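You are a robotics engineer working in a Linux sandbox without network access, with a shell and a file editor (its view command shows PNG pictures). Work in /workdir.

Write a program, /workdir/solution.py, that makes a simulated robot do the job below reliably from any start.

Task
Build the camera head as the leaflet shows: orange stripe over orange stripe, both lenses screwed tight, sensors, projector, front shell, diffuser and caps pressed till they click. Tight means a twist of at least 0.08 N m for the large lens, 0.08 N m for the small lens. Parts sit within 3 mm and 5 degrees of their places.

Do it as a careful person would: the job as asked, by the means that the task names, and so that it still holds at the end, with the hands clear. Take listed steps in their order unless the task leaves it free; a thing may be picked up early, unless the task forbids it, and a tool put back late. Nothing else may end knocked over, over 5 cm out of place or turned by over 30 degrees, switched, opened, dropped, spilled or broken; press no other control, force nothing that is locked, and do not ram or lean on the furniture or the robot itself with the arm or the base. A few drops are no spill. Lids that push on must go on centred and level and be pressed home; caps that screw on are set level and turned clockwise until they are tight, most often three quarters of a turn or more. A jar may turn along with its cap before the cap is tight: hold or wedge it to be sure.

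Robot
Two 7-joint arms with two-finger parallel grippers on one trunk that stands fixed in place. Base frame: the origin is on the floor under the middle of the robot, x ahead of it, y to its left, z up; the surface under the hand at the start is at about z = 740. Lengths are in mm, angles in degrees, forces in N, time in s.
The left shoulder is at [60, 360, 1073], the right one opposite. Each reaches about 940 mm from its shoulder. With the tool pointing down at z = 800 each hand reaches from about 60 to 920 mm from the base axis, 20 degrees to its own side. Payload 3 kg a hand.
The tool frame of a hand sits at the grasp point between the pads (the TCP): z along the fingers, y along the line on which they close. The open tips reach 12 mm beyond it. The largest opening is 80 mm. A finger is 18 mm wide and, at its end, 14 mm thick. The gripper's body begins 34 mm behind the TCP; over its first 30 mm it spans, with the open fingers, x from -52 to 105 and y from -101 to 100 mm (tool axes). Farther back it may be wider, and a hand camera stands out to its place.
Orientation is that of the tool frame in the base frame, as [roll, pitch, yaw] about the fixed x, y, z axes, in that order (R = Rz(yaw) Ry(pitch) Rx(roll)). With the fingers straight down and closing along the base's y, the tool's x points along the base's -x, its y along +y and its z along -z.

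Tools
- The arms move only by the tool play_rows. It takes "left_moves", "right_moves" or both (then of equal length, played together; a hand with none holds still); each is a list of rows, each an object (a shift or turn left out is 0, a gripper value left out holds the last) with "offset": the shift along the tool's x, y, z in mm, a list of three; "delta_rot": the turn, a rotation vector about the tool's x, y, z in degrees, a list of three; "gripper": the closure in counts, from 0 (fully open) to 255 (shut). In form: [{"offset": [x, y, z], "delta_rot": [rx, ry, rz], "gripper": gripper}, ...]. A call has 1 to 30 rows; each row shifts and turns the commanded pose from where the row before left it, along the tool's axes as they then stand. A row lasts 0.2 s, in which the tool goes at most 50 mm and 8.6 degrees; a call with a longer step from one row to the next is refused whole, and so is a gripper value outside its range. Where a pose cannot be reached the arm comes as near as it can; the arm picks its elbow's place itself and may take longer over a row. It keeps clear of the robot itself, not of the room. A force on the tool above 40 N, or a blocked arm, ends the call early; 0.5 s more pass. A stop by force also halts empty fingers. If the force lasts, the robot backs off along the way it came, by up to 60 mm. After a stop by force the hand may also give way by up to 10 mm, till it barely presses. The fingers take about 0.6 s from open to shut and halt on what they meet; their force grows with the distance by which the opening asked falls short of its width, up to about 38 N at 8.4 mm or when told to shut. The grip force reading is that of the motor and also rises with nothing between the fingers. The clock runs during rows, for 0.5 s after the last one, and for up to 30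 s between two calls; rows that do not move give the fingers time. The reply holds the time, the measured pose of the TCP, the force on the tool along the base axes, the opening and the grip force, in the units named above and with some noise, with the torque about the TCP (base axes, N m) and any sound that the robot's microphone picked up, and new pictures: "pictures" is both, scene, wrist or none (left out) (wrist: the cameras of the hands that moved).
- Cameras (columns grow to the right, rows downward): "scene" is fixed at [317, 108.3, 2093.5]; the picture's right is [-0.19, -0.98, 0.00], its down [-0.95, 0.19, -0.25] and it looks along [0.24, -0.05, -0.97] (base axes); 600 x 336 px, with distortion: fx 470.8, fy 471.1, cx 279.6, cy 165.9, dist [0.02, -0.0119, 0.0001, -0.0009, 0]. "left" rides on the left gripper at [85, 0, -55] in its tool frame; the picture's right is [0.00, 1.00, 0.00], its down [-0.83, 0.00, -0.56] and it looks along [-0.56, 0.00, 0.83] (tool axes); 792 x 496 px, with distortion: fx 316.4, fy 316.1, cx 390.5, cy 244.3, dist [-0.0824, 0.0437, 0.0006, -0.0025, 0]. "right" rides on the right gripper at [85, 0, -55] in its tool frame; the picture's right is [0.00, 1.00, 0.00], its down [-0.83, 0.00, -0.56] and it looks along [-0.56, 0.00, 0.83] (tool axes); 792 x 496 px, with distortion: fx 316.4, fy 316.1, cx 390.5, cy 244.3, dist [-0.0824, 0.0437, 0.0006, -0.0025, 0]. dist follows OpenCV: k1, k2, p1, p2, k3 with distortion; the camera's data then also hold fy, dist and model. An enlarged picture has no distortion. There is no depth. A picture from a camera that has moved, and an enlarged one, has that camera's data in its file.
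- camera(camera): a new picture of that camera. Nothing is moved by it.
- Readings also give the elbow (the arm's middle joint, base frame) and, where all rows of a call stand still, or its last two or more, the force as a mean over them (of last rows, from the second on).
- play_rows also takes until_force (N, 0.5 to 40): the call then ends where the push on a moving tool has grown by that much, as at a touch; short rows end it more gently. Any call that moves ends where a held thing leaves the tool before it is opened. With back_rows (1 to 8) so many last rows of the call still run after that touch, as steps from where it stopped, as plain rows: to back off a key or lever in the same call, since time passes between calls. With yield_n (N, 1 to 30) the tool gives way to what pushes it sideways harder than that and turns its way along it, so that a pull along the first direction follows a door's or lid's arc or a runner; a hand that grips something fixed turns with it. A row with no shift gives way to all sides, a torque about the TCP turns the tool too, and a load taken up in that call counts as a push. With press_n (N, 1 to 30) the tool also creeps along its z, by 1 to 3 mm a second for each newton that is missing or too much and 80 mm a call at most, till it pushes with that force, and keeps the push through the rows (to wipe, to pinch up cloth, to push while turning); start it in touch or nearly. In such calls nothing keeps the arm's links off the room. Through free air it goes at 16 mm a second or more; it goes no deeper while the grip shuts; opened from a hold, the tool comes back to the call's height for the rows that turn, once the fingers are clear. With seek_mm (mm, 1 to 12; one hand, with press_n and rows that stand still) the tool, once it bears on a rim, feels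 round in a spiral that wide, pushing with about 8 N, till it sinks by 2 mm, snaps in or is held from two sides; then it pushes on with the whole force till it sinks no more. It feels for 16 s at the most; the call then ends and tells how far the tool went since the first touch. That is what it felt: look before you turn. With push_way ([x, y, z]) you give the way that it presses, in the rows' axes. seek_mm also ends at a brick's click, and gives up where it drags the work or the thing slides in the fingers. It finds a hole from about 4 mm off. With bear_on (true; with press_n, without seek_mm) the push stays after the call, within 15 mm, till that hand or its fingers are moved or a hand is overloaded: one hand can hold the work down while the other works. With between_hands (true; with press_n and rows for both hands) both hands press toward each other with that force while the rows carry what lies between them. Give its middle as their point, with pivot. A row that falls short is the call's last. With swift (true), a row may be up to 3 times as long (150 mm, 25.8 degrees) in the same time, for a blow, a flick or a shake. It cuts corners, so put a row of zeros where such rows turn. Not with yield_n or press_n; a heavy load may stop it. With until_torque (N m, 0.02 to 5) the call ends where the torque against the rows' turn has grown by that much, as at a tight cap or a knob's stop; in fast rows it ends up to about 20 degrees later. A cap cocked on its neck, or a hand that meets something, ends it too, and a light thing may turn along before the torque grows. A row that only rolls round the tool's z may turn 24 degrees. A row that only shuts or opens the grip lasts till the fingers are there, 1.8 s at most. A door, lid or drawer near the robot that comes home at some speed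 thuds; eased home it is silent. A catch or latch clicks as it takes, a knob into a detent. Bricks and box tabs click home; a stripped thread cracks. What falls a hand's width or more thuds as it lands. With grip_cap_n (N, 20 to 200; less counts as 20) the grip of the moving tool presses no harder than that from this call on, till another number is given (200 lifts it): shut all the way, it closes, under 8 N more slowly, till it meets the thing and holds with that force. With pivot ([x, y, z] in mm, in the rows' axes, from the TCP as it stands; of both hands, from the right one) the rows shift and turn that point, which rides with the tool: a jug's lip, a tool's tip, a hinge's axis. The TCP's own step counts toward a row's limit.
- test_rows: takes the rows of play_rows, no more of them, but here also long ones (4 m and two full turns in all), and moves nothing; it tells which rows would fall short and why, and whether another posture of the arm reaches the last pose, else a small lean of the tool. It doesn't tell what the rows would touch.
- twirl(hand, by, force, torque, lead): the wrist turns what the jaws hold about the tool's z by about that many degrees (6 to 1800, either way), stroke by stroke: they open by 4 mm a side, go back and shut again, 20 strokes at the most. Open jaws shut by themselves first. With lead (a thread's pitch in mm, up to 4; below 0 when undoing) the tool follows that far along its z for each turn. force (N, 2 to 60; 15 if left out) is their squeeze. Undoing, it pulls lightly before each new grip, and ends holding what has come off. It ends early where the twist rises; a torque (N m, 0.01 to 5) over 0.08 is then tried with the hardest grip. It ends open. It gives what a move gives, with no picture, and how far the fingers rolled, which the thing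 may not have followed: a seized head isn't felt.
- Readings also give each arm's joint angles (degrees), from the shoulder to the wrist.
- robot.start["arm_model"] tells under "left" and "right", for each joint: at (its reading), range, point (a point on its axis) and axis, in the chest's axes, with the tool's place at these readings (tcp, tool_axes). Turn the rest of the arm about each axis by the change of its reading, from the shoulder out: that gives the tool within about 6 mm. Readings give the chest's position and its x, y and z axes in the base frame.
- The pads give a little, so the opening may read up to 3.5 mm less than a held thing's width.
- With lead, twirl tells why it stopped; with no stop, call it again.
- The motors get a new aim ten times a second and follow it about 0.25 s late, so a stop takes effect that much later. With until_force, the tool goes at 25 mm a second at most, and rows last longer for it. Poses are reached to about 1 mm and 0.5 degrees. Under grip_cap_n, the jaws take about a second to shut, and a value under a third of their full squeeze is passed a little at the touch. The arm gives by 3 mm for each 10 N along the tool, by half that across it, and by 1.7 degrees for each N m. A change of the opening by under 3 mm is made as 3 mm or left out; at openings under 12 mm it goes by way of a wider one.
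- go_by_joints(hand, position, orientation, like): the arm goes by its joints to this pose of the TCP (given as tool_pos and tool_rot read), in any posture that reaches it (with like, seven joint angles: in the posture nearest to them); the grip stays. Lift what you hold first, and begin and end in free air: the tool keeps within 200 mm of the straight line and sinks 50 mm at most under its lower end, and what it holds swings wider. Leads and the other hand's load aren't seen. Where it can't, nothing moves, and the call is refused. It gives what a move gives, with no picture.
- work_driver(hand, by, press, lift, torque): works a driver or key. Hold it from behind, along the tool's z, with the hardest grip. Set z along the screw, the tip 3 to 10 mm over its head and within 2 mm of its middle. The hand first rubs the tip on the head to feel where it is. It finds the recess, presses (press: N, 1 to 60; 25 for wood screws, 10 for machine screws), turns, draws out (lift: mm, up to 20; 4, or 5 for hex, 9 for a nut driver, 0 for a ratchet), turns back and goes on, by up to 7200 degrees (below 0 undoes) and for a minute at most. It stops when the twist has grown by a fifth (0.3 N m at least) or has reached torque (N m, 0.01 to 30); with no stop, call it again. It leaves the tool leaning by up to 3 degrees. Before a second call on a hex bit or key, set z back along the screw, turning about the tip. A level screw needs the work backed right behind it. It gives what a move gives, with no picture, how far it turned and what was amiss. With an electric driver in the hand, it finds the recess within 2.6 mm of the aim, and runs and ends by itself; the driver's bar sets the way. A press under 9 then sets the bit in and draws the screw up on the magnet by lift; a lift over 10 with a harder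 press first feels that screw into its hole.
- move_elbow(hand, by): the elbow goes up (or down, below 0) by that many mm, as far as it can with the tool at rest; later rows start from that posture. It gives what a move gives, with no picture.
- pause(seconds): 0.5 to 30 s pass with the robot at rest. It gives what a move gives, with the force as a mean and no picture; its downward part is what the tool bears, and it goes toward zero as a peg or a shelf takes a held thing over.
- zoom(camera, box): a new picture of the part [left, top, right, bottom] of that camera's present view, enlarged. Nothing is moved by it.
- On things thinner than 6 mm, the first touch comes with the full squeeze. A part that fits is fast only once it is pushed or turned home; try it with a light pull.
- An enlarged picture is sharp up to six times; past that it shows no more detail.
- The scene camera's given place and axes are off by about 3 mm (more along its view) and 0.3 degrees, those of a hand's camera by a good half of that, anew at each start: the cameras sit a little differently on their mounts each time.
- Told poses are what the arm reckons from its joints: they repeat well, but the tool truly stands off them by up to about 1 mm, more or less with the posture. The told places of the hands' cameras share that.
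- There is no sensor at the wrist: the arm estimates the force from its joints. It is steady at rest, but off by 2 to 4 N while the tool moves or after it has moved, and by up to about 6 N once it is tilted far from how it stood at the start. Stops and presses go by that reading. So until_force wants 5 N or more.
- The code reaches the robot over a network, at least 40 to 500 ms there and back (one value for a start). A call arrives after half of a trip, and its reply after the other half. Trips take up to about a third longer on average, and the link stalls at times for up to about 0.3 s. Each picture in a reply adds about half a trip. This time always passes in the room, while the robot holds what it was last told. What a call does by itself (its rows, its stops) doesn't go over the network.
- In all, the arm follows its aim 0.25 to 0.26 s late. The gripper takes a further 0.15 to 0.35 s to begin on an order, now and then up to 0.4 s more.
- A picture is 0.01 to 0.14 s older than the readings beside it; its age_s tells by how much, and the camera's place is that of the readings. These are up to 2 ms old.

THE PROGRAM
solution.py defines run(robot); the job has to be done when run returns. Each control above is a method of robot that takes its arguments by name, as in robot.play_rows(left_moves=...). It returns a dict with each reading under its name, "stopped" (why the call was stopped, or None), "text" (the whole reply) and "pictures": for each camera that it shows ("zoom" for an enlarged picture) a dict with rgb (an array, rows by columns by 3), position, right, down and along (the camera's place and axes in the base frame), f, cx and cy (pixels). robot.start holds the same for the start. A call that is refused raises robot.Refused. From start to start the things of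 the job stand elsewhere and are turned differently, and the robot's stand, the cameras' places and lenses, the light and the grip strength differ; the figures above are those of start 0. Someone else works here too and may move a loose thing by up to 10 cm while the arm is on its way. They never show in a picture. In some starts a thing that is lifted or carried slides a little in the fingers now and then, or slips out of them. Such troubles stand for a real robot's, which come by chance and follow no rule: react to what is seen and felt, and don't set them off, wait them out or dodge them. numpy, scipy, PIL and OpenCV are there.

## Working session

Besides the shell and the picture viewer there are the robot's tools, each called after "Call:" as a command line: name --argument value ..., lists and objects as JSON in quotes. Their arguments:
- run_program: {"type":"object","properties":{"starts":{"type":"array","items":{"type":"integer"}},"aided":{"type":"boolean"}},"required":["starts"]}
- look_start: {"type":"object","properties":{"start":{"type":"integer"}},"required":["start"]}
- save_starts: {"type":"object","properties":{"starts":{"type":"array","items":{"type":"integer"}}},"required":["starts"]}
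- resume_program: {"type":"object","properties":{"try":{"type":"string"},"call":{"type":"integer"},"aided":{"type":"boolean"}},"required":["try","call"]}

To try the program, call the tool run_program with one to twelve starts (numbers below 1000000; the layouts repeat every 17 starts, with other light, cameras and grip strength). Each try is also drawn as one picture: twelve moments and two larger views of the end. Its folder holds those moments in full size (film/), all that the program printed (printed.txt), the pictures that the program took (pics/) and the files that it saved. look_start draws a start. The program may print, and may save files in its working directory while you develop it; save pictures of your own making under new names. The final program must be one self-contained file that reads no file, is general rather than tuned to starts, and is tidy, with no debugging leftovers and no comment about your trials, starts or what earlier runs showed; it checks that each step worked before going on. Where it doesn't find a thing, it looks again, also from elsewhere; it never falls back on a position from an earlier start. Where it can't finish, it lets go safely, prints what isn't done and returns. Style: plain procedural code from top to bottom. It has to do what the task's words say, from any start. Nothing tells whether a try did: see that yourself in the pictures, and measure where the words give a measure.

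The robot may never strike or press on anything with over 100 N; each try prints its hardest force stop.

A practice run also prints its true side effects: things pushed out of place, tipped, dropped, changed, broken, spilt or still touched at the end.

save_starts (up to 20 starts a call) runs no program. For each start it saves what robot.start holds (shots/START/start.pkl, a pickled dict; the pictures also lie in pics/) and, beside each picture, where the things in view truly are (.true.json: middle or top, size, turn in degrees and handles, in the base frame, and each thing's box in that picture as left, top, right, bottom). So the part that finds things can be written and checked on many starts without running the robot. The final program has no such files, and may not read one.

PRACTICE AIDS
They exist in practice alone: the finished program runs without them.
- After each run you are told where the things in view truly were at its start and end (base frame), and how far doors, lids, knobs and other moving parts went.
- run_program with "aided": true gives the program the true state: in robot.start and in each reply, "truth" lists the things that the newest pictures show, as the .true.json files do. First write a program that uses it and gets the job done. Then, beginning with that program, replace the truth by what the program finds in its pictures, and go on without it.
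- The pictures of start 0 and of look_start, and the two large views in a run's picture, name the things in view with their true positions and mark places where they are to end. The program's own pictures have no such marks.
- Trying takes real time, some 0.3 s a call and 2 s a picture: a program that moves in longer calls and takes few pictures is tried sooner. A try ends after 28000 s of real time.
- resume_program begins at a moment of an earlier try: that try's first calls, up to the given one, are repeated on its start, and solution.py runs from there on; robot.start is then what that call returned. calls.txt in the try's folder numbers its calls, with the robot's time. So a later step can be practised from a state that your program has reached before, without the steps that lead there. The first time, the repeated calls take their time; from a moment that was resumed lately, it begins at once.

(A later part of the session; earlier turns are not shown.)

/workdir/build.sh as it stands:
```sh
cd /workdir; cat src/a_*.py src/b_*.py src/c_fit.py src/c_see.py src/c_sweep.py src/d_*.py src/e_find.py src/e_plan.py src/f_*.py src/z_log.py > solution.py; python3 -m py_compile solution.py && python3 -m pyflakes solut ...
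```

```bash
cd /workdir && cut -c1-200 runs/041_start1026/log.txt | awk '!s[$1$2$3$4$5]++' | head -50
```

```text
488 base 0.89 (680.5 -82.9 740.0 y-92.6)
488 close circuit board 0.82 [625.4 -79.7 747.9] (625.3 -79.7 740.4 y-92.1) #1
505 close circuit board 0.94 [625.6 -79.7 748.1] (625.6 -79.7 740.6 y-92.1) #4
505 plan circuit board True inf None None
505 drag circuit board 0.3 left (625.6 -79.7 766.0 y-80.0) [-55 0 0]
532 dragged (573.1 -80.3 767.3 y-79.9) [4.2, 3.7, 7.3]
533 wide left [1.7 -1.2 5.7 0.1 0 0] 587 6 (573.1 -80.3 837.3 y-79.9) [46.0, 39.5, -6.0, 98.0, 5.6, 42.4, -42.7] chest axes: [[1.0, 0.0, -0.0001], [0.0, 1.0, 0.0001], [0.0001, -0.0001, 1.0]]
543 base 0.88 (681.1 -82.9 740.0 y-92.7)
543 close circuit board 0.84 [572.9 -80.4 747.9] (572.8 -80.4 740.4 y-85.8) #7
559 close circuit board 0.94 [573 -80.4 748.1] (573.0 -80.4 740.6 y-85.9) #10
559 plan circuit board True 24.7 right (180, 0)
577 inspect circuit board 0.97 (572.3 -80.1 740.0 y-85.8) [-0.4 -0.7 0.1] #13
583 at grip True [0.03 -0.09 0.32] #14
586 gripped 35.4 38.0
586 in hand 0.94 0.94 [0.03 0 0.02] #15
590 inspect back shell 0.85 (680.8 -82.4 740.0 y-92.5) [-0.5 -0.3 0.2] #16
593 inspect back shell 0.75 (680.4 -82.5 740.0 y-92.7) [0.2 -0.4 -0.2] #17
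593 seat 0.83 [0.1 0.19 0.48 0.09] #17
595 in hand 0.91 0.91 [0.07 0.02 0.12] #18
600 touch (0.0, 0.0) 2.63 [0.3 0] [0.2 -0.1] [-1.1 1 -0.5] False
600 home circuit board 2.63 False
604 seated circuit board 0.93 0.2 #19
```

```bash
cd /workdir && cat src/y_drop.py build_drop.sh src/z_log.py; cat an.py; cat drops.py
```

```text
_move = move
DROPS = {}


def move(hand, *targets, step=40.0, **options):
    if 'rng' not in DROPS:
        DROPS['rng'] = rng = np.random.default_rng(int(abs(S['robot'].start['left_tool_pos'][0] * 10 + S['robot'].start['right_tool_pos'][1] * 1000)) + SEED)
        names = list(PARTS)[1:]
        first = rng.integers(0, 11)
        for n in names[first:]:
            if rng.random() < RATE or n == names[first]:
                DROPS[n] = KINDS[rng.integers(len(KINDS))]
        log('planned', {k: v for k, v in DROPS.items() if k != 'rng'})
    name = S['held'] and S['held'][0]
    if name in DROPS and name == S['step']:
        d, h = DROPS[name]
        poses = path(hand, [S['aim'][hand], *targets], min(step, 8))
        for k, P in enumerate(poses[1:], 1):
            e = (P @ S['held'][1] - seat_of(name))[:3, 3]
            if norm(e[:2]) < d and e[2] < h + PARTS[name]['rim']:
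                del DROPS[name]
                _move(hand, *[P for P in poses[1:k + 1:max(1, int(step // 8))]], P, step=step)
                log('INJECT', name, (inv(seat_of(name)) @ P @ S['held'][1])[:3, 3].round())
                S['robot'].play_rows(**{f'{hand}_moves': [{'gripper': counts(reading(hand, 'finger_gap') + 5)}, {}, {}]})
                S['reply'] = S['robot'].play_rows(**{f'{hand}_moves': [{'gripper': 255}]})
                S['aim'][hand] = measured(hand)
                S['reply']['stopped'] = 'the held thing left the tool; the commanded pose is now the measured one'
                return False
    return _move(hand, *targets, step=step, **options)


SEED, RATE = 0, 0.7
KINDS = [(60, 300), (45, 300), (30, 300), (12, 300), (3, 300), (3, 10)]
cd /workdir; sh build.sh; cat src/y_drop.py >> solution.py; python3 -m py_compile solution.py


def log(*items, quiet=False, keep=None):
    if quiet:
        return
    out = []
    for v in items:
        if isinstance(v, np.ndarray) and v.shape == (4, 4):
            v = f'({v[0, 3]:.1f} {v[1, 3]:.1f} {v[2, 3]:.1f} y{yaw_of(v):.1f}' + (f' lean{lean_of(v):.0f})' if 3 < lean_of(v) < 170 else ')')
        elif isinstance(v, np.ndarray):
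            v = '[' + ' '.join(f'{x:g}' for x in v.ravel() + 0.0) + ']'
        out.append(str(v))
    if keep is not None:
        import pickle
        out.append(f"#{keep['n']}")
        pickle.dump(({k: v for k, v in keep.items() if k not in ('tone', 'masks', 'rgb')}, {k: v for k, v in S.items() if k in ('balance', 'at', 'fitted', 'held', 'lost', 'seen', 'taken at', 'paper', 'leaflet')}), open(f"kept{keep['n']}.pkl", 'wb'))
    if items[0] in ('=====',):
        import pickle
        pickle.dump({k: v for k, v in S.items() if k not in ('robot', 'reply')}, open(f"state_{int(S['reply']['clock'])}.pkl", 'wb'))
    with open('log.txt', 'a') as f:
        f.write(f"{S['reply']['clock']:.0f} " + ' '.join(out) + '\n')
import sys,glob,re
for d in sorted(glob.glob(f'runs/{sys.argv[1]}_start*')):
    L=open(d+'/log.txt').read().split('\n'); step='survey'; out={}; grip=0
    for l in L:
        w=l.split()
        if len(w)<2: continue
        if w[1]=='=====': step=l.split('===== ')[1].split(' [')[0]; continue
        o=out.setdefault(step,{'g':0,'t':0,'x':[]})
        if w[1]=='gripped': o['g']+=1; grip=int(w[0])
        if w[1]=='touch': o['t']+=1
        if w[1]=='DROPPED': o['x'].append(f'DROP@{w[0]}(+{int(w[0])-grip}s)')
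        if w[1] in('NOT','PUSH','ELBOW','wide','route','aside'): o['x'].append(w[1]+(w[2] if w[1] in('NOT','route') else '')+'@'+w[0])
        if w[1]=='SLID': 
            v=[float(x) for x in re.search(r'\[(.*?)\]',l)[1].split()]; o['x'].append(f'slid({v[0]:g},{v[2]:g},{v[4]:g})')
        if w[1]=='stopped' and 'left the tool' not in l: o['x'].append('STOP@'+w[0])
        if w[1]=='found' and step!='survey': o['x'].append('refind@'+w[0])
    print(d[-3:],'; '.join(f"{s} g{o['g']} t{o['t']} "+' '.join(o['x'][:9]) for s,o in out.items() if o['x'] or o['g']>(2 if 'sensor' in s or 'proj' in s else 1) or o['t']>(4 if 'sensor' in s or 'proj' in s else 2)))
import glob,re
for f in sorted(glob.glob('runs/0[123]*_start*/log.txt')):
    L=open(f).read().split('\n'); g=None; base=None
    for i,l in enumerate(L):
        if ' gripped ' in l: g=int(l.split()[0])
        m=re.search(r'(?:inspect|found) back shell \S+ \((\S+) (\S+)',l)
        if m: base=(float(m[1]),float(m[2]))
        if 'DROPPED' in l:
            P=re.findall(r'\((\S+) (\S+) (\S+) y',l)
            name=re.search(r'DROPPED ([a-z ]+)',l)[1].strip()
            fo=[x for x in L[i:] if 'found '+name in x][:1]
            print(f.split('/')[1],name,int(l.split()[0])-(g or 0),'s',[(round(float(p[0])-base[0]),round(float(p[1])-base[1]),round(float(p[2]))) for p in P] if base else '', re.sub(r'^\d+ found '+name,'->',fo[0]) if fo else 'NOT FOUND', base)
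```

```bash
cd /workdir && cat src/c_sweep.py; sed -n 1,400p src/c_see.py
```

```text
# ---------------------------------------------------------------- finding a part that may rest anyhow, also on others


def edge_distances(pic):
    """For eight directions of the normal, how many pixels each place is from the nearest such edge."""
    dx, dy = [cv2.Sobel(pic['tone'], cv2.CV_32F, *order) for order in ((1, 0), (0, 1))]
    edges = cv2.Canny(np.int16(4 * dx), np.int16(4 * dy), 70, 120, L2gradient=True) > 0
    normal = np.degrees(np.arctan2(2 * (dx * dy).sum(2), (dx ** 2 - dy ** 2).sum(2))) / 2
    return np.array([cv2.distanceTransform(np.uint8(~edges | (np.abs(wrap(normal - a, 180)) > 22)), cv2.DIST_L2, 3)
                     for a in np.arange(0, 180, 22.5)])


def pixels(pic, points):
    """The rows and columns of the points, held within the picture."""
    uv = np.clip(np.rint(project(pic, points)), 0, np.array(pic['rgb'].shape[1::-1]) - 1).astype(int)
    return uv[..., 1], uv[..., 0]


def likeness(clue, edges, inside, R, p, blur):
    """How well a picture's edges and colours suit a part at each of many poses, with the rotations R and places p."""
    pic, distances, colour = clue
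    eye, Rt = pic['T'][:3, 3], R.transpose(0, 2, 1)
    view = (eye - p)[:, None] @ R - edges[:, :3]
    seen = ((view * edges[:, 6:9]).sum(2) > 0) | ((view * edges[:, 9:12]).sum(2) > 0)
    points = p[:, None] + edges[:, :3] @ Rt
    along = project(pic, points + edges[:, 3:6] @ Rt) - project(pic, points)
    normal = np.rint(np.arctan2(along[..., 0], -along[..., 1]) * 8 / np.pi).astype(int) % 8
    off = distances[(normal, *pixels(pic, points))] * norm(eye - p, axis=1, keepdims=True) / pic['f']
    on_edges = (seen / (1 + (off / blur) ** 2)).sum(1) / (seen.sum(1) + 0.1 * len(edges))
    return on_edges + 0.6 * colour[pixels(pic, p[:, None] + inside @ Rt)].mean(1)


def height_map(known, place):
    """A function that tells how high the table and the known things reach at points near this place."""
    heights, corner = np.full((600, 600), TABLE, np.float32), place - 300
    tops = [apply(T, outline([solid])) for solids, T in known for solid in solids]
    for top in sorted(tops, key=lambda points: points[:, 2].max()):
        cv2.fillConvexPoly(heights, np.int32(hull(top[:, :2] - corner)), top[:, 2].max())
    return lambda points: heights[(points[..., 1] - corner[1]).astype(int), (points[..., 0] - corner[0]).astype(int)]


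def random_rests(name, inside, place, reach, height_at, rng):
    """Many rotations and places of the part's middle, within reach of the place and resting on what is there."""
    count, small = 30000, PARTS[name]['size'][0] < 100
    angles = np.c_[90 * rng.integers(4, size=count), small * rng.choice([0, 0, 90, 90, 180], count), rng.uniform(0, 360, count)]
    leans = rng.normal(0, 20 if small else 7, (count, 3)) * rng.integers(2, size=(count, 1))
    R = (Rotation.from_rotvec(leans, degrees=True) * Rotation.from_euler('zyz', angles, degrees=True)).as_matrix()
    p = np.c_[place + rng.uniform(-reach, reach, (count, 2)), np.zeros(count)]
    points = p[:, None] + inside @ R.transpose(0, 2, 1)
    p[:, 2] = (height_at(points) - points[..., 2]).max(1)
    return R, p


def search_pose(views, name, place, reach, known, hints):
    """The part's best pose near this place in the views, each (picture, covers), and the share of edges that match.

    Random poses climb toward a better likeness; the best of them and the hints are fitted."""
    rng, model, middle = np.random.default_rng(0), model_of(name), middle_of(name, frame())
    edges = rng.permutation(model['edges'])[:70] - np.r_[middle, np.zeros(10)]
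    inside = np.vstack([rng.permutation(points)[:20] for points in (outline(model['solids']), filled(model['solids']))]) - middle
    colour = {'black': 'dark', 'grey': 'thing', 'silver': 'thing'}.get(PARTS[name]['colour'], PARTS[name]['colour'])
    clues = [(pic, edge_distances(pic), masks_of(pic)[colour]) for pic, _ in views]
    height_at, radius = height_map(known, place), norm(inside, axis=1).mean()

    def scores(R, p, blur):
        return sum(likeness(clue, edges, 0.9 * inside, R, p, blur) for clue in clues) * (p[:, 2] > height_at(p))

    R, p = random_rests(name, inside, place, reach, height_at, rng)
    score = scores(R, p, 3)
    for count, blur in ((1200, 3), (600, 2.2), (300, 1.6), (150, 1.2), (70, 0.9), (30, 0.7)):
        best = np.argsort(-score)[:count]
        R, p = R[best], p[best]
        for step in (blur, blur / 2):
            jitter = rng.normal(0, step, (count * 12, 6)) * (np.arange(count * 12) % 12 > 0)[:, None]
            R = Rotation.from_rotvec(jitter[:, 3:] / radius).as_matrix() @ R.repeat(12, 0)
            p = p.repeat(12, 0) + jitter[:, :3]
            score = scores(R, p, blur)
            best = score.reshape(count, 12).argmax(1) + 12 * np.arange(count)
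            R, p, score = R[best], p[best], score[best]
    guesses = [twist(np.r_[p[i], Rotation.from_matrix(R[i]).as_rotvec(degrees=True)]) @ frame(-middle) for i in np.argsort(-score)[:12]]
    fits = [fit([(pic, model, covers) for pic, covers in views], T, np.zeros(6), (3, 3, 3, 8, 8, 8), frame(middle_of(name, T)))
            for guess in guesses + hints for T in (guess, reversed_pose(name, guess))]
    fits = [(T, matched) for T, matched in fits if apply(T, middle + inside)[:, 2].min() > TABLE - 6
            and any(mask[pixels(pic, apply(T, middle + 0.9 * inside))].mean() > 0.3 for pic, _, mask in clues)]
    return max(fits, key=lambda f: sum(merit(pic, name, *f, covers) for pic, covers in views) * (1 + 0.05 * upright(f[0])),
               default=(frame(), 0.0))


# ---------------------------------------------------------------- finding the parts in a picture

TABLE_GREEN = np.array([92.0, 120.0, 101.0])
HUES = {'yellow': (-110, -66), 'orange': (-66, -24), 'red': (-24, 25), 'purple': (25, 88), 'blue': (112, 180)}


def colour_masks(rgb, table):
    """Where the picture shows each hue, white, dark, and anything at all but the table, which has the given colour."""
    level = np.log(cv2.GaussianBlur(rgb.astype(np.float32), (0, 0), 0.8) + 6) - np.log(table + 6)
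    tint = level[..., ::2] - level[..., 1:2]
    light = (level + np.log((table + 6) / (table[1] + 6))).max(2)
    chroma = tint - (0.24, 0.15)
    hue, vivid = np.degrees(np.arctan2(chroma[..., 1], chroma[..., 0])), norm(chroma, axis=2) > 0.17
    masks = {name: vivid & (light > -1.1) & (low <= hue) & (hue < high) for name, (low, high) in HUES.items()}
    masks['white'] = ~vivid & (light > 0.1)
    masks['dark'] = light < -0.45
    masks['thing'] = (norm(cv2.GaussianBlur(tint, (0, 0), 0.6), axis=2) > 0.16) | (light < -1.05) | (light > 0.45)
    return masks


def masks_of(pic):
    """The colour masks, taken against the green of the table as this picture shows it."""
    if 'masks' not in pic:
        rgb = cv2.blur(pic['rgb'], (5, 5))[::4, ::4].reshape(-1, 3).astype(float)
        tint = np.log((rgb[:, ::2] + 6) / (rgb[:, 1:2] + 6))
        green = (tint[:, 0] < -0.15) & (tint[:, 1] < -0.07) & (tint[:, 0] > -0.5)
        pic['masks'] = colour_masks(pic['rgb'], np.median(rgb[green], 0) if green.mean() > 0.02 else TABLE_GREEN)
    return pic['masks']


def pieces(mask, least):
    """The connected pieces of the mask, with small gaps closed, each as the (column, row) of its pixels."""
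    mask = cv2.morphologyEx(mask.astype(np.uint8), cv2.MORPH_CLOSE, np.ones((3, 3)))
    count, labels, stats, _ = cv2.connectedComponentsWithStats(mask)
    return [np.argwhere(labels == i)[:, ::-1] for i in range(1, count) if stats[i, cv2.CC_STAT_AREA] >= least]


def hull(uv):
    return cv2.convexHull(np.asarray(uv, np.float32))[:, 0]


def centre(polygon):
    m = cv2.moments(polygon)
    return np.array([m['m10'], m['m01']]) / max(m['m00'], 1e-6)


def area_of(pic, *polygons):
    mask = np.zeros(pic['rgb'].shape[:2], np.uint8)
    for polygon in polygons:
        cv2.fillConvexPoly(mask, np.rint(np.clip(polygon, -9999, 9999)).astype(np.int32), 1)
    return mask > 0


def mask_of(pic, solids, T, grow=0.0):
    solids = np.array(solids) + grow * np.array([0, 0, 1, 1, -1, 1, 0])
    return area_of(pic, *[hull(project(pic, apply(T, outline([solid])))) for solid in solids])


def steep(pic, uv):
    """Whether the camera looks down steeply enough at these pixels to tell places on the table."""
    return unit(on_plane(pic, uv, TABLE) - pic['T'][:3, 3])[..., 2] < -0.66


def shade(pic, polygon):
    """Tells things without a hue apart: the big shells are grey, small things black or silver by their rim."""
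    if cv2.contourArea(on_plane(pic, polygon, TABLE)[:, :2].astype(np.float32)) > 4000:
        return 'grey'
    middle = centre(polygon)
    rim = area_of(pic, middle + 0.92 * (polygon - middle)) & ~area_of(pic, middle + 0.76 * (polygon - middle))
    return 'black' if masks_of(pic)['dark'][rim].sum() > 0.6 * rim.sum() else 'silver'


def patches(pic, known):
    """The outlines of the things on the table, each with its colour, but for the known ones, each (solids, pose)."""
    masks = masks_of(pic)
    things = masks['thing'] & ~np.any([mask_of(pic, solids, T, 2) for solids, T in known], 0)
    hand = mask_of(pic, *pic['fingers'], 2)
    height, width = hand.shape
    for uv in pieces(things | hand, 60):
        at = uv[:, 1], uv[:, 0]
        if (uv < 2).any() or (uv > (width - 3, height - 3)).any() or hand[at].any() or not steep(pic, uv.mean(0)):
            continue
        whole, inside = hull(uv), np.zeros_like(hand)
        inside[at] = True
        shares = {colour: masks[colour][at].mean() for colour in HUES}
        main = max(shares, key=shares.get)
        yield whole, main if shares[main] > 0.22 else shade(pic, whole)
        # Things that touch in the picture come apart by their hues.
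        tinted = [(hull(piece), colour) for colour in HUES for piece in pieces(inside & masks[colour], 150)]
        tinted = [patch for patch in tinted if cv2.contourArea(patch[0]) < 0.6 * cv2.contourArea(whole)]
        if tinted:
            yield from tinted
            rest = inside & ~area_of(pic, *[polygon for polygon, _ in tinted])
            for piece in pieces(cv2.morphologyEx(rest.astype(np.uint8), cv2.MORPH_OPEN, np.ones((7, 7))), 150):
                yield hull(piece), shade(pic, hull(piece))


def rests(name):
    """The ways in which the part can rest on the table: upright or, if it is small, on one of its sides."""
    yaws = () if PARTS[name]['size'][0] > 100 else (0, 90) if PARTS[name]['turn'] > 90 else (0,)
    return [frame()] + [resting(name, frame(pitch=90) @ frame(yaw=yaw)) for yaw in yaws]


def match_outline(pic, polygon, name, rest):
    """By what share the part's outline covers the polygon at best, and its pose for that."""
    points = apply(rest, outline(solids_of(name)))
    if PARTS[name]['colour'] == 'silver' and upright(rest):
        points = points[points[:, 2] > points[:, 2].max() - 1]  # its sides mirror the table
    z = TABLE + points[:, 2].mean()
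    goal, area = on_plane(pic, centre(polygon), z), cv2.contourArea(polygon)

    def tried(yaw):
        T = frame((*goal[:2], TABLE), yaw)
        for _ in range(2):
            T[:3, 3] += goal - on_plane(pic, centre(hull(project(pic, apply(T, points)))), z)
        seen = hull(project(pic, apply(T, points)))
        common = cv2.intersectConvexConvex(seen, polygon)[0]
        return common / (area + cv2.contourArea(seen) - common), yaw, T @ rest

    if not 0.4 < area / cv2.contourArea(hull(project(pic, points + (*goal[:2], TABLE)))) < 2.5:
        return 0.0, frame()
    period = min(PARTS[name]['turn'], 180) if upright(rest) else 360
    best = max(map(tried, np.arange(0, period + 1, 10)), key=lambda t: t[0])
    if period:
        best = max(map(tried, best[1] + np.arange(-6, 7, 1.5)), key=lambda t: t[0])
    return best[0], best[2]


def fit_level(views, model, T, shift, turn, rise=0.002):
    """Fits a thing that rests on something level to the views, each (picture, covers): it may be shifted and turned."""
    axes = frame(apply(T, outline(model['solids'])).mean(0))
    return fit([(pic, model, covers) for pic, covers in views], T, (shift, shift, 0, 0, 0, turn),
               (shift + 1, shift + 1, rise, 0.01, 0.01, turn + 1), axes)


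def free_turn(name, T, turn):
    return turn if PARTS[name]['turn'] or lying(T) else 0


def mark_shows(pic, name, T):
    """How much more of the part's mark shows where it should than at the other end, from -1 to 1."""
    colour, solid = PARTS[name]['mark']
    places = [mask_of(pic, [solid], T @ frame(yaw=yaw)) for yaw in (0, 180)]
    here, there = [masks_of(pic)[colour][place].sum() / (place.sum() + 1) for place in places]
    return here - there


def merit(pic, name, T, matched, covers):
    """Of two poses that fit, the one that accounts for more edges is the right one."""
    return matched * visible_edges(pic, model_of(name), T, covers, T)[2].sum() ** 0.4


def recognise(pic, name, T, covers, shift, turn, either_way=True):
    """Fits the part near T, with either_way also reversed; gives its pose and the share of edges that match."""
    guesses = [T, reversed_pose(name, T)] if either_way else [T]
    fits = [fit_level([(pic, covers)], model_of(name), guess, shift, free_turn(name, T, turn)) for guess in guesses]
    if len(fits) == 1:
        return fits[0]
    if PARTS[name]['mark'] and upright(T):
        return max(fits, key=lambda f: f[1] + 2 * mark_shows(pic, name, f[0]))
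    return fits[int(merit(pic, name, *fits[1], covers) > 1.07 * merit(pic, name, *fits[0], covers))]


def recognise_any_rest(pic, name, T, covers):
    """Fits the part near T in all the ways in which it can rest on that level; gives the best as recognise does."""
    place = middle_of(name, T) - middle_of(name, resting(name, T))
    fits = [recognise(pic, name, frame(place, yaw) @ rest, covers, 6, 12, upright(rest)) for rest in rests(name)
            for yaw in range(0, min(PARTS[name]['turn'], 180) or 1 if upright(rest) else 360, 20)]
    return max(fits, key=lambda f: merit(pic, name, *f, covers))


def sightings(pic, names, known=()):
    """For each thing in the picture, which of these parts it may be: {name: (score, pose)}."""
    out, covers = [], [pic['fingers'], *known]
    for polygon, colour in patches(pic, known):
        may_be = {}
        for name in names:
            best = 0.0
            for rest in rests(name) if PARTS[name]['colour'] == colour or name == BASE else ():
                overlap, T = match_outline(pic, polygon, name, rest)
                if overlap > (0.85 if PARTS[name]['colour'] == 'grey' else 0.62):
                    T, matched = recognise(pic, name, T, covers, 2, 14 if lying(T) else 5, lying(T) or PARTS[name]['mark'])
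                    worth = overlap * merit(pic, name, T, matched, covers)
                    if overlap * matched > 0.3 and worth > best:
                        best, may_be[name] = worth, (overlap * matched, T)
        if may_be:
            out.append(may_be)
    return out


def identify(seen, names):
    """Shares the names out among the things that were sighted, one each; gives {name: (score, pose)}."""
    places, groups = [], []
    for may_be in seen:
        name = max(may_be, key=lambda n: may_be[n][0])
        place = middle_of(name, may_be[name][1])[:2]
        near = [i for i, p in enumerate(places) if norm(p - place) < 16]
        if near:
            groups[near[0]].append(may_be)
        else:
            places.append(place)
            groups.append([may_be])
    scores = np.array([[sum(m[n][0] for m in group if n in m) / (len(group) + 0.2) for n in names] for group in groups])
    out = {}
    for i, j in zip(*linear_sum_assignment(-scores.reshape(-1, len(names)))):
        if scores[i, j] > 0.3:
            poses = [m[names[j]] for m in groups[i] if names[j] in m]
            stands = sum(score * (1 if upright(T) else -0.8) for score, T in poses) > 0
            out[names[j]] = max((p for p in poses if upright(p[1]) == stands), key=lambda p: p[0])
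    return out


def white_edge(pic):
    """The edge nearest to the robot of anything big and white in the picture, as points on the table."""
    masks = masks_of(pic)
    edge = []
    for uv in pieces(masks['thing'] & ~mask_of(pic, *pic['fingers'], 4), 3000):
        white = on_plane(pic, uv[masks['white'][uv[:, 1], uv[:, 0]]], TABLE)[:, :2]
        white = white[(white[:, 0] > 650) & (norm(white - pic['T'][:2, 3], axis=1) < 480)]
        if len(white) > 1500:
            strip = np.rint(white[:, 1] / 6)
            edge += [white[strip == k][white[strip == k, 0].argmin()] for k in np.unique(strip)]
    return edge


def leaflet_from(edge):
    """Points on the leaflet, which leans away from the robot, and a list with its lower strip as (solids, pose).

    Its foot is the longest straight part of the white edge."""
    if len(edge) < 20:
        return np.zeros((0, 3)), []
    edge = np.array(edge)
    best = np.zeros(len(edge), bool)
    for yaw in np.arange(-35, 35.1, 0.5):
        depth = edge @ frame(yaw=yaw)[:2, 0]
        near = np.abs(depth[:, None] - depth) < 4
        if near.sum(1).max() > best.sum():
            best, T = near[near.sum(1).argmax()], frame(yaw=yaw)
    depth, along = (edge[best] @ T[:2, :2]).T
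    along = along[np.abs(along - np.median(along)) < 420]
    unseen = max(420 - np.ptp(along), 0)
    across = np.linspace(along.min() - unseen, along.max() + unseen, 45)
    front = [(0.48 * h, y, h) for h in range(0, 275, 10) for y in across]
    sides = [(x, y, h) for x in range(0, 200, 10) for h in range(0, min(2 * x, 275), 12) for y in across[[0, -1]]]
    T = T @ frame((depth.mean() - 4, 0, TABLE))
    strip = np.array([box(1, np.ptp(across) / 2, 0, 70, (2, across.mean()))])
    return apply(T, front + sides), [(strip, T @ frame(pitch=26))]
```

```bash
cd /workdir && sh build_drop.sh && tail -3 solution.py
```

```text
SEED, RATE = 0, 0.7
KINDS = [(60, 300), (45, 300), (30, 300), (12, 300), (3, 300), (3, 10)]
```

Call:
run_program --starts '[167,1051,1028,1061,1034,1026,1063,1001,1002,1003,1004,1005]'

```text
start 167: the program ran to its end; ended at 1247 s after 621 calls; force stops 0; side effects: none; picture: runs/042_start167/film.png
truly, at the start (base frame, mm): camera back shell middle [655.0, -23.0, 753.0], turned 84.0 degrees; copper heat block middle [616.0, 119.0, 746.0], turned 60.0 degrees; circuit board middle [520.0, -196.0, 747.0], turned 108.0 degrees; end bumper middle [691.0, -210.0, 762.0], turned -166.0 degrees; end bumper middle [495.0, 24.0, 762.0], turned -146.0 degrees; depth sensor middle [760.0, 38.0, 749.0], turned -65.0 degrees; dot projector middle [683.0, 109.0, 749.0], turned -101.0 degrees; colour sensor middle [614.0, 201.0, 749.0], turned 79.0 degrees; camera front shell middle [507.0, -375.0, 758.0], turned -121.0 degrees; large lens middle [600.0, -192.0, 758.0], turned -112.0 degrees; large lens cap middle [752.0, -217.0, 746.0], turned -70.0 degrees; small lens middle [620.0, -262.0, 755.0], turned -58.0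 degrees; small lens cap middle [783.0, -349.0, 746.0], turned -73.0 degrees; projector diffuser middle [599.0, -384.0, 747.0], turned 54.0 degrees
truly, at the end (base frame, mm): camera back shell middle [655.0, -23.0, 753.0], turned 80.0 degrees; copper heat block middle [655.0, -23.0, 750.0], turned -99.0 degrees; circuit board middle [655.0, -23.0, 763.0], turned 81.0 degrees; end bumper middle [642.0, -100.0, 765.0], turned -100.0 degrees; end bumper middle [668.0, 55.0, 765.0], turned 81.0 degrees; depth sensor middle [649.0, -61.0, 773.0], turned -100.0 degrees; dot projector middle [655.0, -23.0, 773.0], turned -99.0 degrees; colour sensor middle [662.0, 14.0, 773.0], turned 81.0 degrees; camera front shell middle [655.0, -23.0, 772.0], turned 80.0 degrees; large lens middle [649.0, -60.0, 802.0], turned 13.0 degrees; large lens cap middle [649.0, -60.0, 820.0], turned -55.0 degrees; small lens middle [662.0, 15.0, 799.0], turned 38.0 degrees; small lens cap middle [662.0, 15.0, 814.0], turned -67.0 degrees; projector diffuser middle [655.0, -23.0, 794.0], turned -24.0 degrees
The camera head is built.

start 1051: the program ran to its end; ended at 1144 s after 559 calls; force stops 0; side effects: none; picture: runs/042_start1051/film.png
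truly, at the start (base frame, mm): camera back shell middle [655.0, -22.0, 753.0], turned 84.0 degrees; copper heat block middle [616.0, 119.0, 746.0], turned 60.0 degrees; circuit board middle [520.0, -196.0, 747.0], turned 108.0 degrees; end bumper middle [691.0, -210.0, 762.0], turned -166.0 degrees; end bumper middle [495.0, 24.0, 762.0], turned -146.0 degrees; depth sensor middle [760.0, 38.0, 749.0], turned -65.0 degrees; dot projector middle [683.0, 110.0, 749.0], turned -101.0 degrees; colour sensor middle [614.0, 201.0, 749.0], turned 79.0 degrees; camera front shell middle [507.0, -375.0, 758.0], turned -121.0 degrees; large lens middle [600.0, -191.0, 758.0], turned -112.0 degrees; large lens cap middle [752.0, -217.0, 746.0], turned -69.0 degrees; small lens middle [620.0, -262.0, 755.0], turned -58.0 degrees; small lens cap middle [783.0, -349.0, 746.0], turned -73.0 degrees; projector diffuser middle [599.0, -384.0, 747.0], turned 54.0 degrees
truly, at the end (base frame, mm): camera back shell middle [655.0, -23.0, 753.0], turned 82.0 degrees; copper heat block middle [655.0, -23.0, 750.0], turned -98.0 degrees; circuit board middle [655.0, -23.0, 763.0], turned 82.0 degrees; end bumper middle [644.0, -100.0, 765.0], turned -98.0 degrees; end bumper middle [666.0, 54.0, 765.0], turned 82.0 degrees; depth sensor middle [650.0, -61.0, 773.0], turned -98.0 degrees; dot projector middle [655.0, -23.0, 773.0], turned -98.0 degrees; colour sensor middle [660.0, 15.0, 773.0], turned 82.0 degrees; camera front shell middle [655.0, -23.0, 772.0], turned 82.0 degrees; large lens middle [649.0, -61.0, 802.0], turned -17.0 degrees; large lens cap middle [649.0, -61.0, 820.0], turned -175.0 degrees; small lens middle [660.0, 15.0, 799.0], turned -32.0 degrees; small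 lens cap middle [660.0, 15.0, 814.0], turned -75.0 degrees; projector diffuser middle [655.0, -23.0, 794.0], turned -179.0 degrees
The camera head is built.

start 1028: the program ran to its end; ended at 1355 s after 611 calls; force stops 0; side effects: none; picture: runs/042_start1028/film.png
truly, at the start (base frame, mm): camera back shell middle [596.0, 39.0, 753.0], turned 40.0 degrees; copper heat block middle [382.0, 126.0, 746.0], turned -35.0 degrees; circuit board middle [576.0, 203.0, 747.0], turned 41.0 degrees; end bumper middle [750.0, -97.0, 762.0], turned -63.0 degrees; end bumper middle [608.0, 312.0, 762.0], turned -77.0 degrees; depth sensor middle [750.0, 54.0, 749.0], turned -116.0 degrees; dot projector middle [692.0, 193.0, 749.0], turned -56.0 degrees; colour sensor middle [729.0, 320.0, 749.0], turned -105.0 degrees; camera front shell middle [475.0, -236.0, 758.0], turned -71.0 degrees; large lens middle [587.0, -89.0, 758.0], turned -100.0 degrees; large lens cap middle [694.0, -162.0, 746.0], turned -90.0 degrees; small lens middle [645.0, -169.0, 755.0], turned -99.0 degrees; small lens cap middle [714.0, -215.0, 746.0], turned -158.0 degrees; projector diffuser middle [565.0, -261.0, 747.0], turned -119.0 degrees
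truly, at the end (base frame, mm): camera back shell middle [600.0, 21.0, 753.0], turned 13.0 degrees; circuit board middle [600.0, 21.0, 763.0], turned 13.0 degrees; end bumper middle [524.0, 3.0, 765.0], turned -167.0 degrees; end bumper middle [676.0, 38.0, 765.0], turned 13.0 degrees; depth sensor middle [563.0, 12.0, 773.0], turned -167.0 degrees; dot projector middle [600.0, 21.0, 773.0], turned -167.0 degrees; colour sensor middle [637.0, 29.0, 773.0], turned -167.0 degrees; camera front shell middle [600.0, 21.0, 772.0], turned 13.0 degrees; large lens middle [563.0, 12.0, 802.0], turned -122.0 degrees; large lens cap middle [563.0, 12.0, 820.0], turned -137.0 degrees; small lens middle [637.0, 29.0, 799.0], turned -130.0 degrees; small lens cap middle [637.0, 29.0, 814.0], turned -67.0 degrees; projector diffuser middle [600.0, 21.0, 794.0], turned -158.0 degrees
The camera head is built.

start 1061: the program ran to its end; ended at 1664 s after 694 calls; force stops 0; side effects: none; picture: runs/042_start1061/film.png
truly, at the start (base frame, mm): camera back shell middle [609.0, -130.0, 753.0], turned -66.0 degrees; copper heat block middle [666.0, 56.0, 746.0], turned -99.0 degrees; circuit board middle [453.0, 214.0, 747.0], turned 29.0 degrees; end bumper middle [668.0, 177.0, 762.0], turned 4.0 degrees; end bumper middle [606.0, 325.0, 762.0], turned -108.0 degrees; depth sensor middle [763.0, -57.0, 749.0], turned -11.0 degrees; dot projector middle [860.0, 82.0, 749.0], turned 48.0 degrees; colour sensor middle [821.0, 235.0, 749.0], turned -81.0 degrees; camera front shell middle [575.0, -341.0, 758.0], turned -98.0 degrees; large lens middle [731.0, -199.0, 758.0], turned -53.0 degrees; large lens cap middle [777.0, -116.0, 746.0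], turned -80.0 degrees; small lens middle [678.0, -301.0, 755.0], turned -74.0 degrees; small lens cap middle [749.0, -259.0, 746.0], turned -120.0 degrees; projector diffuser middle [743.0, -406.0, 747.0], turned -17.0 degrees
truly, at the end (base frame, mm): camera back shell middle [600.0, -135.0, 753.0], turned -78.0 degrees; copper heat block middle [600.0, -135.0, 750.0], turned -78.0 degrees; circuit board middle [600.0, -135.0, 763.0], turned -78.0 degrees; end bumper middle [584.0, -59.0, 765.0], turned 102.0 degrees; end bumper middle [617.0, -211.0, 765.0], turned -78.0 degrees; depth sensor middle [592.0, -98.0, 773.0], turned 102.0 degrees; dot projector middle [600.0, -135.0, 773.0], turned -77.0 degrees; colour sensor middle [608.0, -172.0, 773.0], turned -78.0 degrees; camera front shell middle [600.0, -135.0, 772.0], turned -78.0 degrees; large lens middle [593.0, -98.0, 802.0], turned 164.0 degrees; large lens cap middle [593.0, -98.0, 820.0], turned -123.0 degrees; small lens middle [608.0, -172.0, 799.0], turned 36.0 degrees; small lens cap middle [608.0, -172.0, 814.0], turned -122.0 degrees; projector diffuser middle [600.0, -135.0, 794.0], turned 114.0 degrees
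The camera head is built.

start 1034: the program ran to its end; ended at 1226 s after 611 calls; force stops 0; side effects: none; picture: runs/042_start1034/film.png
truly, at the start (base frame, mm): camera back shell middle [655.0, -22.0, 753.0], turned 84.0 degrees; copper heat block middle [616.0, 119.0, 746.0], turned 60.0 degrees; circuit board middle [520.0, -196.0, 747.0], turned 108.0 degrees; end bumper middle [691.0, -210.0, 762.0], turned -166.0 degrees; end bumper middle [495.0, 24.0, 762.0], turned -146.0 degrees; depth sensor middle [760.0, 38.0, 749.0], turned -65.0 degrees; dot projector middle [683.0, 110.0, 749.0], turned -101.0 degrees; colour sensor middle [614.0, 201.0, 749.0], turned 79.0 degrees; camera front shell middle [507.0, -375.0, 758.0], turned -121.0 degrees; large lens middle [600.0, -191.0, 758.0], turned -112.0 degrees; large lens cap middle [752.0, -217.0, 746.0], turned -69.0 degrees; small lens middle [620.0, -262.0, 755.0], turned -58.0 degrees; small lens cap middle [783.0, -349.0, 746.0], turned -73.0 degrees; projector diffuser middle [599.0, -384.0, 747.0], turned 54.0 degrees; leaflet middle [926.0, -44.0, 873.0], turned -96.0 degrees
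truly, at the end (base frame, mm): camera back shell middle [657.0, -25.0, 753.0], turned 80.0 degrees; copper heat block middle [656.0, -26.0, 750.0], turned -100.0 degrees; circuit board middle [657.0, -25.0, 763.0], turned 80.0 degrees; end bumper middle [670.0, 51.0, 765.0], turned 80.0 degrees; end bumper middle [643.0, -103.0, 765.0], turned -100.0 degrees; depth sensor middle [650.0, -63.0, 773.0], turned 81.0 degrees; dot projector middle [657.0, -25.0, 773.0], turned -100.0 degrees; colour sensor middle [663.0, 12.0, 773.0], turned -100.0 degrees; camera front shell middle [657.0, -25.0, 772.0], turned 80.0 degrees; large lens middle [650.0, -63.0, 802.0], turned 98.0 degrees; large lens cap middle [752.0, -217.0, 746.0], turned -69.0 degrees; small lens middle [663.0, 12.0, 799.0], turned 33.0 degrees; small lens cap middle [783.0, -349.0, 746.0], turned -73.0 degrees; projector diffuser middle [705.0, 31.0, 749.0], turned 169.0 degrees
Not fitted: diffuser, large cap, small cap

start 1026: the program ran to its end; ended at 953 s after 478 calls; force stops 0; side effects: none; picture: runs/042_start1026/film.png
truly, at the start (base frame, mm): camera back shell middle [680.0, -83.0, 753.0], turned -93.0 degrees; copper heat block middle [718.0, 94.0, 746.0], turned 114.0 degrees; circuit board middle [521.0, 11.0, 747.0], turned -29.0 degrees; end bumper middle [600.0, 201.0, 762.0], turned -166.0 degrees; end bumper middle [668.0, 244.0, 762.0], turned 131.0 degrees; depth sensor middle [754.0, -29.0, 749.0], turned -65.0 degrees; dot projector middle [769.0, 197.0, 749.0], turned -51.0 degrees; colour sensor middle [743.0, 249.0, 749.0], turned 6.0 degrees; camera front shell middle [603.0, -297.0, 758.0], turned -119.0 degrees; large lens middle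 [806.0, -106.0, 758.0], turned -66.0 degrees; large lens cap middle [802.0, -222.0, 746.0], turned 103.0 degrees; small lens middle [740.0, -225.0, 755.0], turned -82.0 degrees; small lens cap middle [769.0, -292.0, 746.0], turned -89.0 degrees; projector diffuser middle [704.0, -317.0, 747.0], turned -78.0 degrees
truly, at the end (base frame, mm): camera back shell middle [681.0, -83.0, 753.0], turned -93.0 degrees; copper heat block middle [681.0, -83.0, 750.0], turned -92.0 degrees; circuit board middle [681.0, -82.0, 763.0], turned -93.0 degrees; end bumper middle [600.0, 201.0, 762.0], turned -166.0 degrees; end bumper middle [668.0, 244.0, 762.0], turned 131.0 degrees; depth sensor middle [683.0, -44.0, 773.0], turned 87.0 degrees; dot projector middle [681.0, -82.0, 773.0], turned 87.0 degrees; colour sensor middle [679.0, -120.0, 773.0], turned -92.0 degrees; camera front shell middle [561.0, -84.0, 758.0], turned -92.0 degrees; large lens middle [806.0, -106.0, 758.0], turned -66.0 degrees; large lens cap middle [802.0, -222.0, 746.0], turned 103.0 degrees; small lens middle [740.0, -225.0, 755.0], turned -82.0 degrees; small lens cap middle [769.0, -292.0, 746.0], turned -89.0 degrees; projector diffuser middle [704.0, -317.0, 747.0], turned -78.0 degrees
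Not fitted: front shell, first bumper, second bumper, small lens, large lens, diffuser, large cap, small cap

start 1063: the program ran to its end; ended at 1686 s after 850 calls; force stops 0; side effects: none; picture: runs/042_start1063/film.png
truly, at the start (base frame, mm): camera back shell middle [619.0, -57.0, 753.0], turned 83.0 degrees; copper heat block middle [698.0, 52.0, 746.0], turned -152.0 degrees; circuit board middle [643.0, 417.0, 747.0], turned 12.0 degrees; end bumper middle [757.0, 352.0, 762.0], turned -118.0 degrees; end bumper middle [591.0, 65.0, 762.0], turned -81.0 degrees; depth sensor middle [703.0, 115.0, 749.0], turned 129.0 degrees; dot projector middle [843.0, 236.0, 749.0], turned -44.0 degrees; colour sensor middle [893.0, 366.0, 749.0], turned -62.0 degrees; camera front shell middle [490.0, -180.0, 758.0], turned -108.0 degrees; large lens middle [733.0, -39.0, 758.0], turned -74.0 degrees; large lens cap middle [747.0, -113.0, 746.0], turned 39.0 degrees; small lens middle [649.0, -216.0, 752.0], turned 139.0 degrees; small lens cap middle [819.0, -131.0, 746.0], turned -63.0 degrees; projector diffuser middle [623.0, -263.0, 747.0], turned -127.0 degrees
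truly, at the end (base frame, mm): camera back shell middle [633.0, -68.0, 753.0], turned 58.0 degrees; copper heat block middle [633.0, -68.0, 750.0], turned -121.0 degrees; circuit board middle [633.0, -68.0, 763.0], turned 58.0 degrees; end bumper middle [592.0, -135.0, 765.0], turned -121.0 degrees; end bumper middle [673.0, -1.0, 765.0], turned 59.0 degrees; depth sensor middle [613.0, -100.0, 773.0], turned 58.0 degrees; dot projector middle [633.0, -68.0, 773.0], turned -122.0 degrees; colour sensor middle [653.0, -36.0, 773.0], turned 59.0 degrees; camera front shell middle [633.0, -68.0, 772.0], turned 58.0 degrees; large lens middle [613.0, -101.0, 802.0], turned -88.0 degrees; large lens cap middle [747.0, -113.0, 746.0], turned 39.0 degrees; small lens middle [653.0, -36.0, 799.0], turned -7.0 degrees; small lens cap middle [819.0, -131.0, 746.0], turned -63.0 degrees; projector diffuser middle [1001.0, -451.0, 749.0], turned 125.0 degrees
Not fitted: diffuser, large cap, small cap

start 1001: the program ran to its end; ended at 549 s after 260 calls; force stops 0; side effects: none; picture: runs/042_start1001/film.png
truly, at the start (base frame, mm): camera back shell middle [593.0, -28.0, 753.0], turned -86.0 degrees; copper heat block middle [422.0, 153.0, 746.0], turned -37.0 degrees; circuit board middle [597.0, 364.0, 747.0], turned 3.0 degrees; end bumper middle [595.0, 132.0, 762.0], turned 133.0 degrees; end bumper middle [730.0, 4.0, 762.0], turned -156.0 degrees; depth sensor middle [695.0, 88.0, 749.0], turned -61.0 degrees; dot projector middle [621.0, 206.0, 749.0], turned -22.0 degrees; colour sensor middle [725.0, 148.0, 749.0], turned -65.0 degrees; camera front shell middle [540.0, -258.0, 758.0], turned -85.0 degrees; large lens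 middle [749.0, -100.0, 758.0], turned -53.0 degrees; large lens cap middle [663.0, -161.0, 746.0], turned -29.0 degrees; small lens middle [690.0, -289.0, 755.0], turned -101.0 degrees; small lens cap middle [777.0, -198.0, 746.0], turned 30.0 degrees; projector diffuser middle [643.0, -286.0, 747.0], turned -108.0 degrees; leaflet middle [960.0, -25.0, 873.0], turned -88.0 degrees
truly, at the end (base frame, mm): camera back shell middle [555.0, -28.0, 753.0], turned -74.0 degrees; copper heat block middle [543.0, 3.0, 752.0], turned -81.0 degrees; circuit board middle [597.0, 364.0, 747.0], turned 3.0 degrees; end bumper middle [595.0, 132.0, 762.0], turned 133.0 degrees; end bumper middle [730.0, 4.0, 762.0], turned -156.0 degrees; depth sensor middle [695.0, 88.0, 749.0], turned -61.0 degrees; dot projector middle [621.0, 206.0, 749.0], turned -22.0 degrees; colour sensor middle [725.0, 148.0, 749.0], turned -65.0 degrees; camera front shell middle [540.0, -258.0, 758.0], turned -85.0 degrees; large lens middle [749.0, -100.0, 758.0], turned -53.0 degrees; large lens cap middle [663.0, -161.0, 746.0], turned -29.0 degrees; small lens middle [690.0, -289.0, 755.0], turned -101.0 degrees; small lens cap middle [777.0, -198.0, 746.0], turned 30.0 degrees; projector diffuser middle [643.0, -286.0, 747.0], turned -108.0 degrees
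Not fitted: heat block, circuit board, depth sensor, dot projector, colour sensor, front shell, first bumper, second bumper, small lens, large lens, diffuser, large cap, small cap

start 1002: the program ran to its end; ended at 1763 s after 835 calls; force stops 0; side effects: none; picture: runs/042_start1002/film.png
truly, at the start (base frame, mm): camera back shell middle [686.0, -34.0, 753.0], turned -179.0 degrees; copper heat block middle [602.0, 314.0, 746.0], turned -161.0 degrees; circuit board middle [584.0, 122.0, 747.0], turned -23.0 degrees; end bumper middle [664.0, 238.0, 762.0], turned -114.0 degrees; end bumper middle [661.0, 309.0, 762.0], turned 167.0 degrees; depth sensor middle [779.0, 116.0, 749.0], turned -62.0 degrees; dot projector middle [831.0, 145.0, 749.0], turned -109.0 degrees; colour sensor middle [749.0, 365.0, 749.0], turned -98.0 degrees; camera front shell middle [492.0, -162.0, 758.0], turned -123.0 degrees; large lens middle [658.0, -104.0, 758.0], turned -93.0 degrees; large lens cap middle [765.0, -152.0, 746.0], turned -13.0 degrees; small lens middle [665.0, -245.0, 755.0], turned -53.0 degrees; small lens cap middle [763.0, -252.0, 746.0], turned -80.0 degrees; projector diffuser middle [688.0, -341.0, 747.0], turned -75.0 degrees; leaflet middle [971.0, 106.0, 873.0], turned -91.0 degrees
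truly, at the end (base frame, mm): camera back shell middle [686.0, -34.0, 753.0], turned 171.0 degrees; copper heat block middle [686.0, -34.0, 750.0], turned 171.0 degrees; circuit board middle [686.0, -34.0, 763.0], turned 171.0 degrees; end bumper middle [763.0, -46.0, 765.0], turned -10.0 degrees; end bumper middle [608.0, -21.0, 765.0], turned 171.0 degrees; depth sensor middle [723.0, -40.0, 773.0], turned -9.0 degrees; dot projector middle [686.0, -34.0, 773.0], turned -9.0 degrees; colour sensor middle [648.0, -28.0, 773.0], turned 171.0 degrees; camera front shell middle [686.0, -34.0, 772.0], turned 171.0 degrees; large lens middle [724.0, -40.0, 802.0], turned -160.0 degrees; large lens cap middle [724.0, -40.0, 820.0], turned 149.0 degrees; small lens middle [649.0, -28.0, 799.0], turned -115.0 degrees; small lens cap middle [680.0, -66.0, 755.0], turned -8.0 degrees; projector diffuser middle [686.0, -34.0, 794.0], turned -135.0 degrees
Not fitted: small cap

start 1003: the program ran to its end; ended at 1508 s after 738 calls; force stops 0; side effects: none; picture: runs/042_start1003/film.png
truly, at the start (base frame, mm): camera back shell middle [718.0, 29.0, 753.0], turned -6.0 degrees; copper heat block middle [474.0, -1.0, 746.0], turned 94.0 degrees; circuit board middle [750.0, 194.0, 747.0], turned 8.0 degrees; end bumper middle [541.0, -40.0, 762.0], turned 106.0 degrees; end bumper middle [564.0, 168.0, 762.0], turned -131.0 degrees; depth sensor middle [720.0, 133.0, 749.0], turned -90.0 degrees; dot projector middle [791.0, 266.0, 749.0], turned 62.0 degrees; colour sensor middle [661.0, 256.0, 749.0], turned 67.0 degrees; camera front shell middle [584.0, -250.0, 758.0], turned -91.0 degrees; large lens middle [632.0, -63.0, 758.0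], turned -105.0 degrees; large lens cap middle [795.0, -126.0, 746.0], turned -75.0 degrees; small lens middle [734.0, -181.0, 752.0], turned 104.0 degrees; small lens cap middle [791.0, -242.0, 746.0], turned 155.0 degrees; projector diffuser middle [731.0, -232.0, 747.0], turned -118.0 degrees
truly, at the end (base frame, mm): camera back shell middle [717.0, 36.0, 753.0], turned -12.0 degrees; copper heat block middle [718.0, 36.0, 750.0], turned -12.0 degrees; circuit board middle [718.0, 36.0, 763.0], turned -12.0 degrees; end bumper middle [793.0, 20.0, 765.0], turned -12.0 degrees; end bumper middle [641.0, 52.0, 765.0], turned 168.0 degrees; depth sensor middle [680.0, 44.0, 773.0], turned -13.0 degrees; dot projector middle [718.0, 36.0, 773.0], turned 168.0 degrees; colour sensor middle [755.0, 28.0, 773.0], turned 167.0 degrees; camera front shell middle [717.0, 36.0, 772.0], turned -12.0 degrees; large lens middle [680.0, 44.0, 802.0], turned 8.0 degrees; large lens cap middle [1137.0, 526.0, 758.0], turned 76.0 degrees; small lens middle [754.0, 28.0, 799.0], turned 156.0 degrees; small lens cap middle [791.0, -242.0, 746.0], turned 155.0 degrees; projector diffuser middle [717.0, 36.0, 794.0], turned 154.0 degrees
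Not fitted: large cap, small cap

start 1004: the program ran to its end; ended at 1360 s after 735 calls; force stops 3, the hardest at 44 N; side effects: none; picture: runs/042_start1004/film.png
truly, at the start (base frame, mm): camera back shell middle [610.0, 49.0, 753.0], turned 5.0 degrees; copper heat block middle [649.0, 180.0, 746.0], turned 25.0 degrees; circuit board middle [426.0, 288.0, 747.0], turned -111.0 degrees; end bumper middle [732.0, 208.0, 762.0], turned 143.0 degrees; end bumper middle [832.0, 350.0, 762.0], turned 54.0 degrees; depth sensor middle [753.0, 56.0, 749.0], turned 150.0 degrees; dot projector middle [671.0, 241.0, 749.0], turned 38.0 degrees; colour sensor middle [627.0, 338.0, 749.0], turned 142.0 degrees; camera front shell middle [523.0, -162.0, 758.0], turned -82.0 degrees; large lens middle [730.0, -1.0, 758.0], turned -91.0 degrees; large lens cap middle [653.0, -36.0, 746.0], turned -98.0 degrees; small lens middle [683.0, -188.0, 755.0], turned -65.0 degrees; small lens cap middle [750.0, -160.0, 746.0], turned -99.0 degrees; projector diffuser middle [736.0, -227.0, 747.0], turned -81.0 degrees; leaflet middle [904.0, 68.0, 873.0], turned -91.0 degrees
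truly, at the end (base frame, mm): camera back shell middle [611.0, 49.0, 753.0], turned 5.0 degrees; copper heat block middle [610.0, 48.0, 750.0], turned 5.0 degrees; circuit board middle [610.0, 48.0, 763.0], turned 5.0 degrees; end bumper middle [732.0, 208.0, 762.0], turned 143.0 degrees; end bumper middle [832.0, 350.0, 762.0], turned 54.0 degrees; depth sensor middle [572.0, 45.0, 773.0], turned 5.0 degrees; dot projector middle [610.0, 48.0, 773.0], turned 5.0 degrees; colour sensor middle [648.0, 52.0, 773.0], turned 5.0 degrees; camera front shell middle [517.0, -119.0, 758.0], turned 4.0 degrees; large lens middle [730.0, -1.0, 758.0], turned -91.0 degrees; large lens cap middle [653.0, -36.0, 746.0], turned -98.0 degrees; small lens middle [683.0, -188.0, 755.0], turned -65.0 degrees; small lens cap middle [750.0, -160.0, 746.0], turned -99.0 degrees; projector diffuser middle [736.0, -227.0, 747.0], turned -81.0 degrees
Not fitted: front shell, first bumper, second bumper, small lens, large lens, diffuser, large cap, small cap

start 1005: the program ran to its end; ended at 723 s after 405 calls; force stops 0; side effects: none; picture: runs/042_start1005/film.png
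truly, at the start (base frame, mm): camera back shell middle [696.0, -39.0, 753.0], turned 88.0 degrees; copper heat block middle [874.0, 241.0, 746.0], turned -64.0 degrees; circuit board middle [610.0, 172.0, 747.0], turned 3.0 degrees; end bumper middle [766.0, -13.0, 762.0], turned -37.0 degrees; end bumper middle [564.0, -51.0, 762.0], turned 93.0 degrees; depth sensor middle [743.0, 183.0, 749.0], turned -125.0 degrees; dot projector middle [727.0, 93.0, 749.0], turned -117.0 degrees; colour sensor middle [766.0, 237.0, 749.0], turned 111.0 degrees; camera front shell middle [496.0, -268.0, 758.0], turned -82.0 degrees; large lens middle [610.0, -200.0, 758.0], turned -62.0 degrees; large lens cap middle [740.0, -203.0, 746.0], turned -112.0 degrees; small lens middle [679.0, -288.0, 755.0], turned -51.0 degrees; small lens cap middle [797.0, -271.0, 746.0], turned -110.0 degrees; projector diffuser middle [818.0, -202.0, 747.0], turned -120.0 degrees
truly, at the end (base frame, mm): camera back shell middle [379.0, -406.0, 753.0], turned 0.0 degrees; copper heat block middle [379.0, -406.0, 750.0], turned 180.0 degrees; circuit board middle [379.0, -406.0, 763.0], turned 0.0 degrees; end bumper middle [766.0, -13.0, 762.0], turned -38.0 degrees; end bumper middle [564.0, -51.0, 762.0], turned 93.0 degrees; depth sensor middle [341.0, -406.0, 773.0], turned -180.0 degrees; dot projector middle [379.0, -406.0, 773.0], turned 180.0 degrees; colour sensor middle [417.0, -406.0, 773.0], turned 180.0 degrees; camera front shell middle [379.0, -406.0, 772.0], turned 0.0 degrees; large lens middle [610.0, -200.0, 758.0], turned -62.0 degrees; large lens cap middle [740.0, -203.0, 746.0], turned -112.0 degrees; small lens middle [679.0, -288.0, 755.0], turned -51.0 degrees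; small lens cap middle [797.0, -271.0, 746.0], turned -110.0 degrees; projector diffuser middle [818.0, -202.0, 747.0], turned -120.0 degrees
Not fitted: first bumper, second bumper, small lens, large lens, diffuser, large cap, small cap
```

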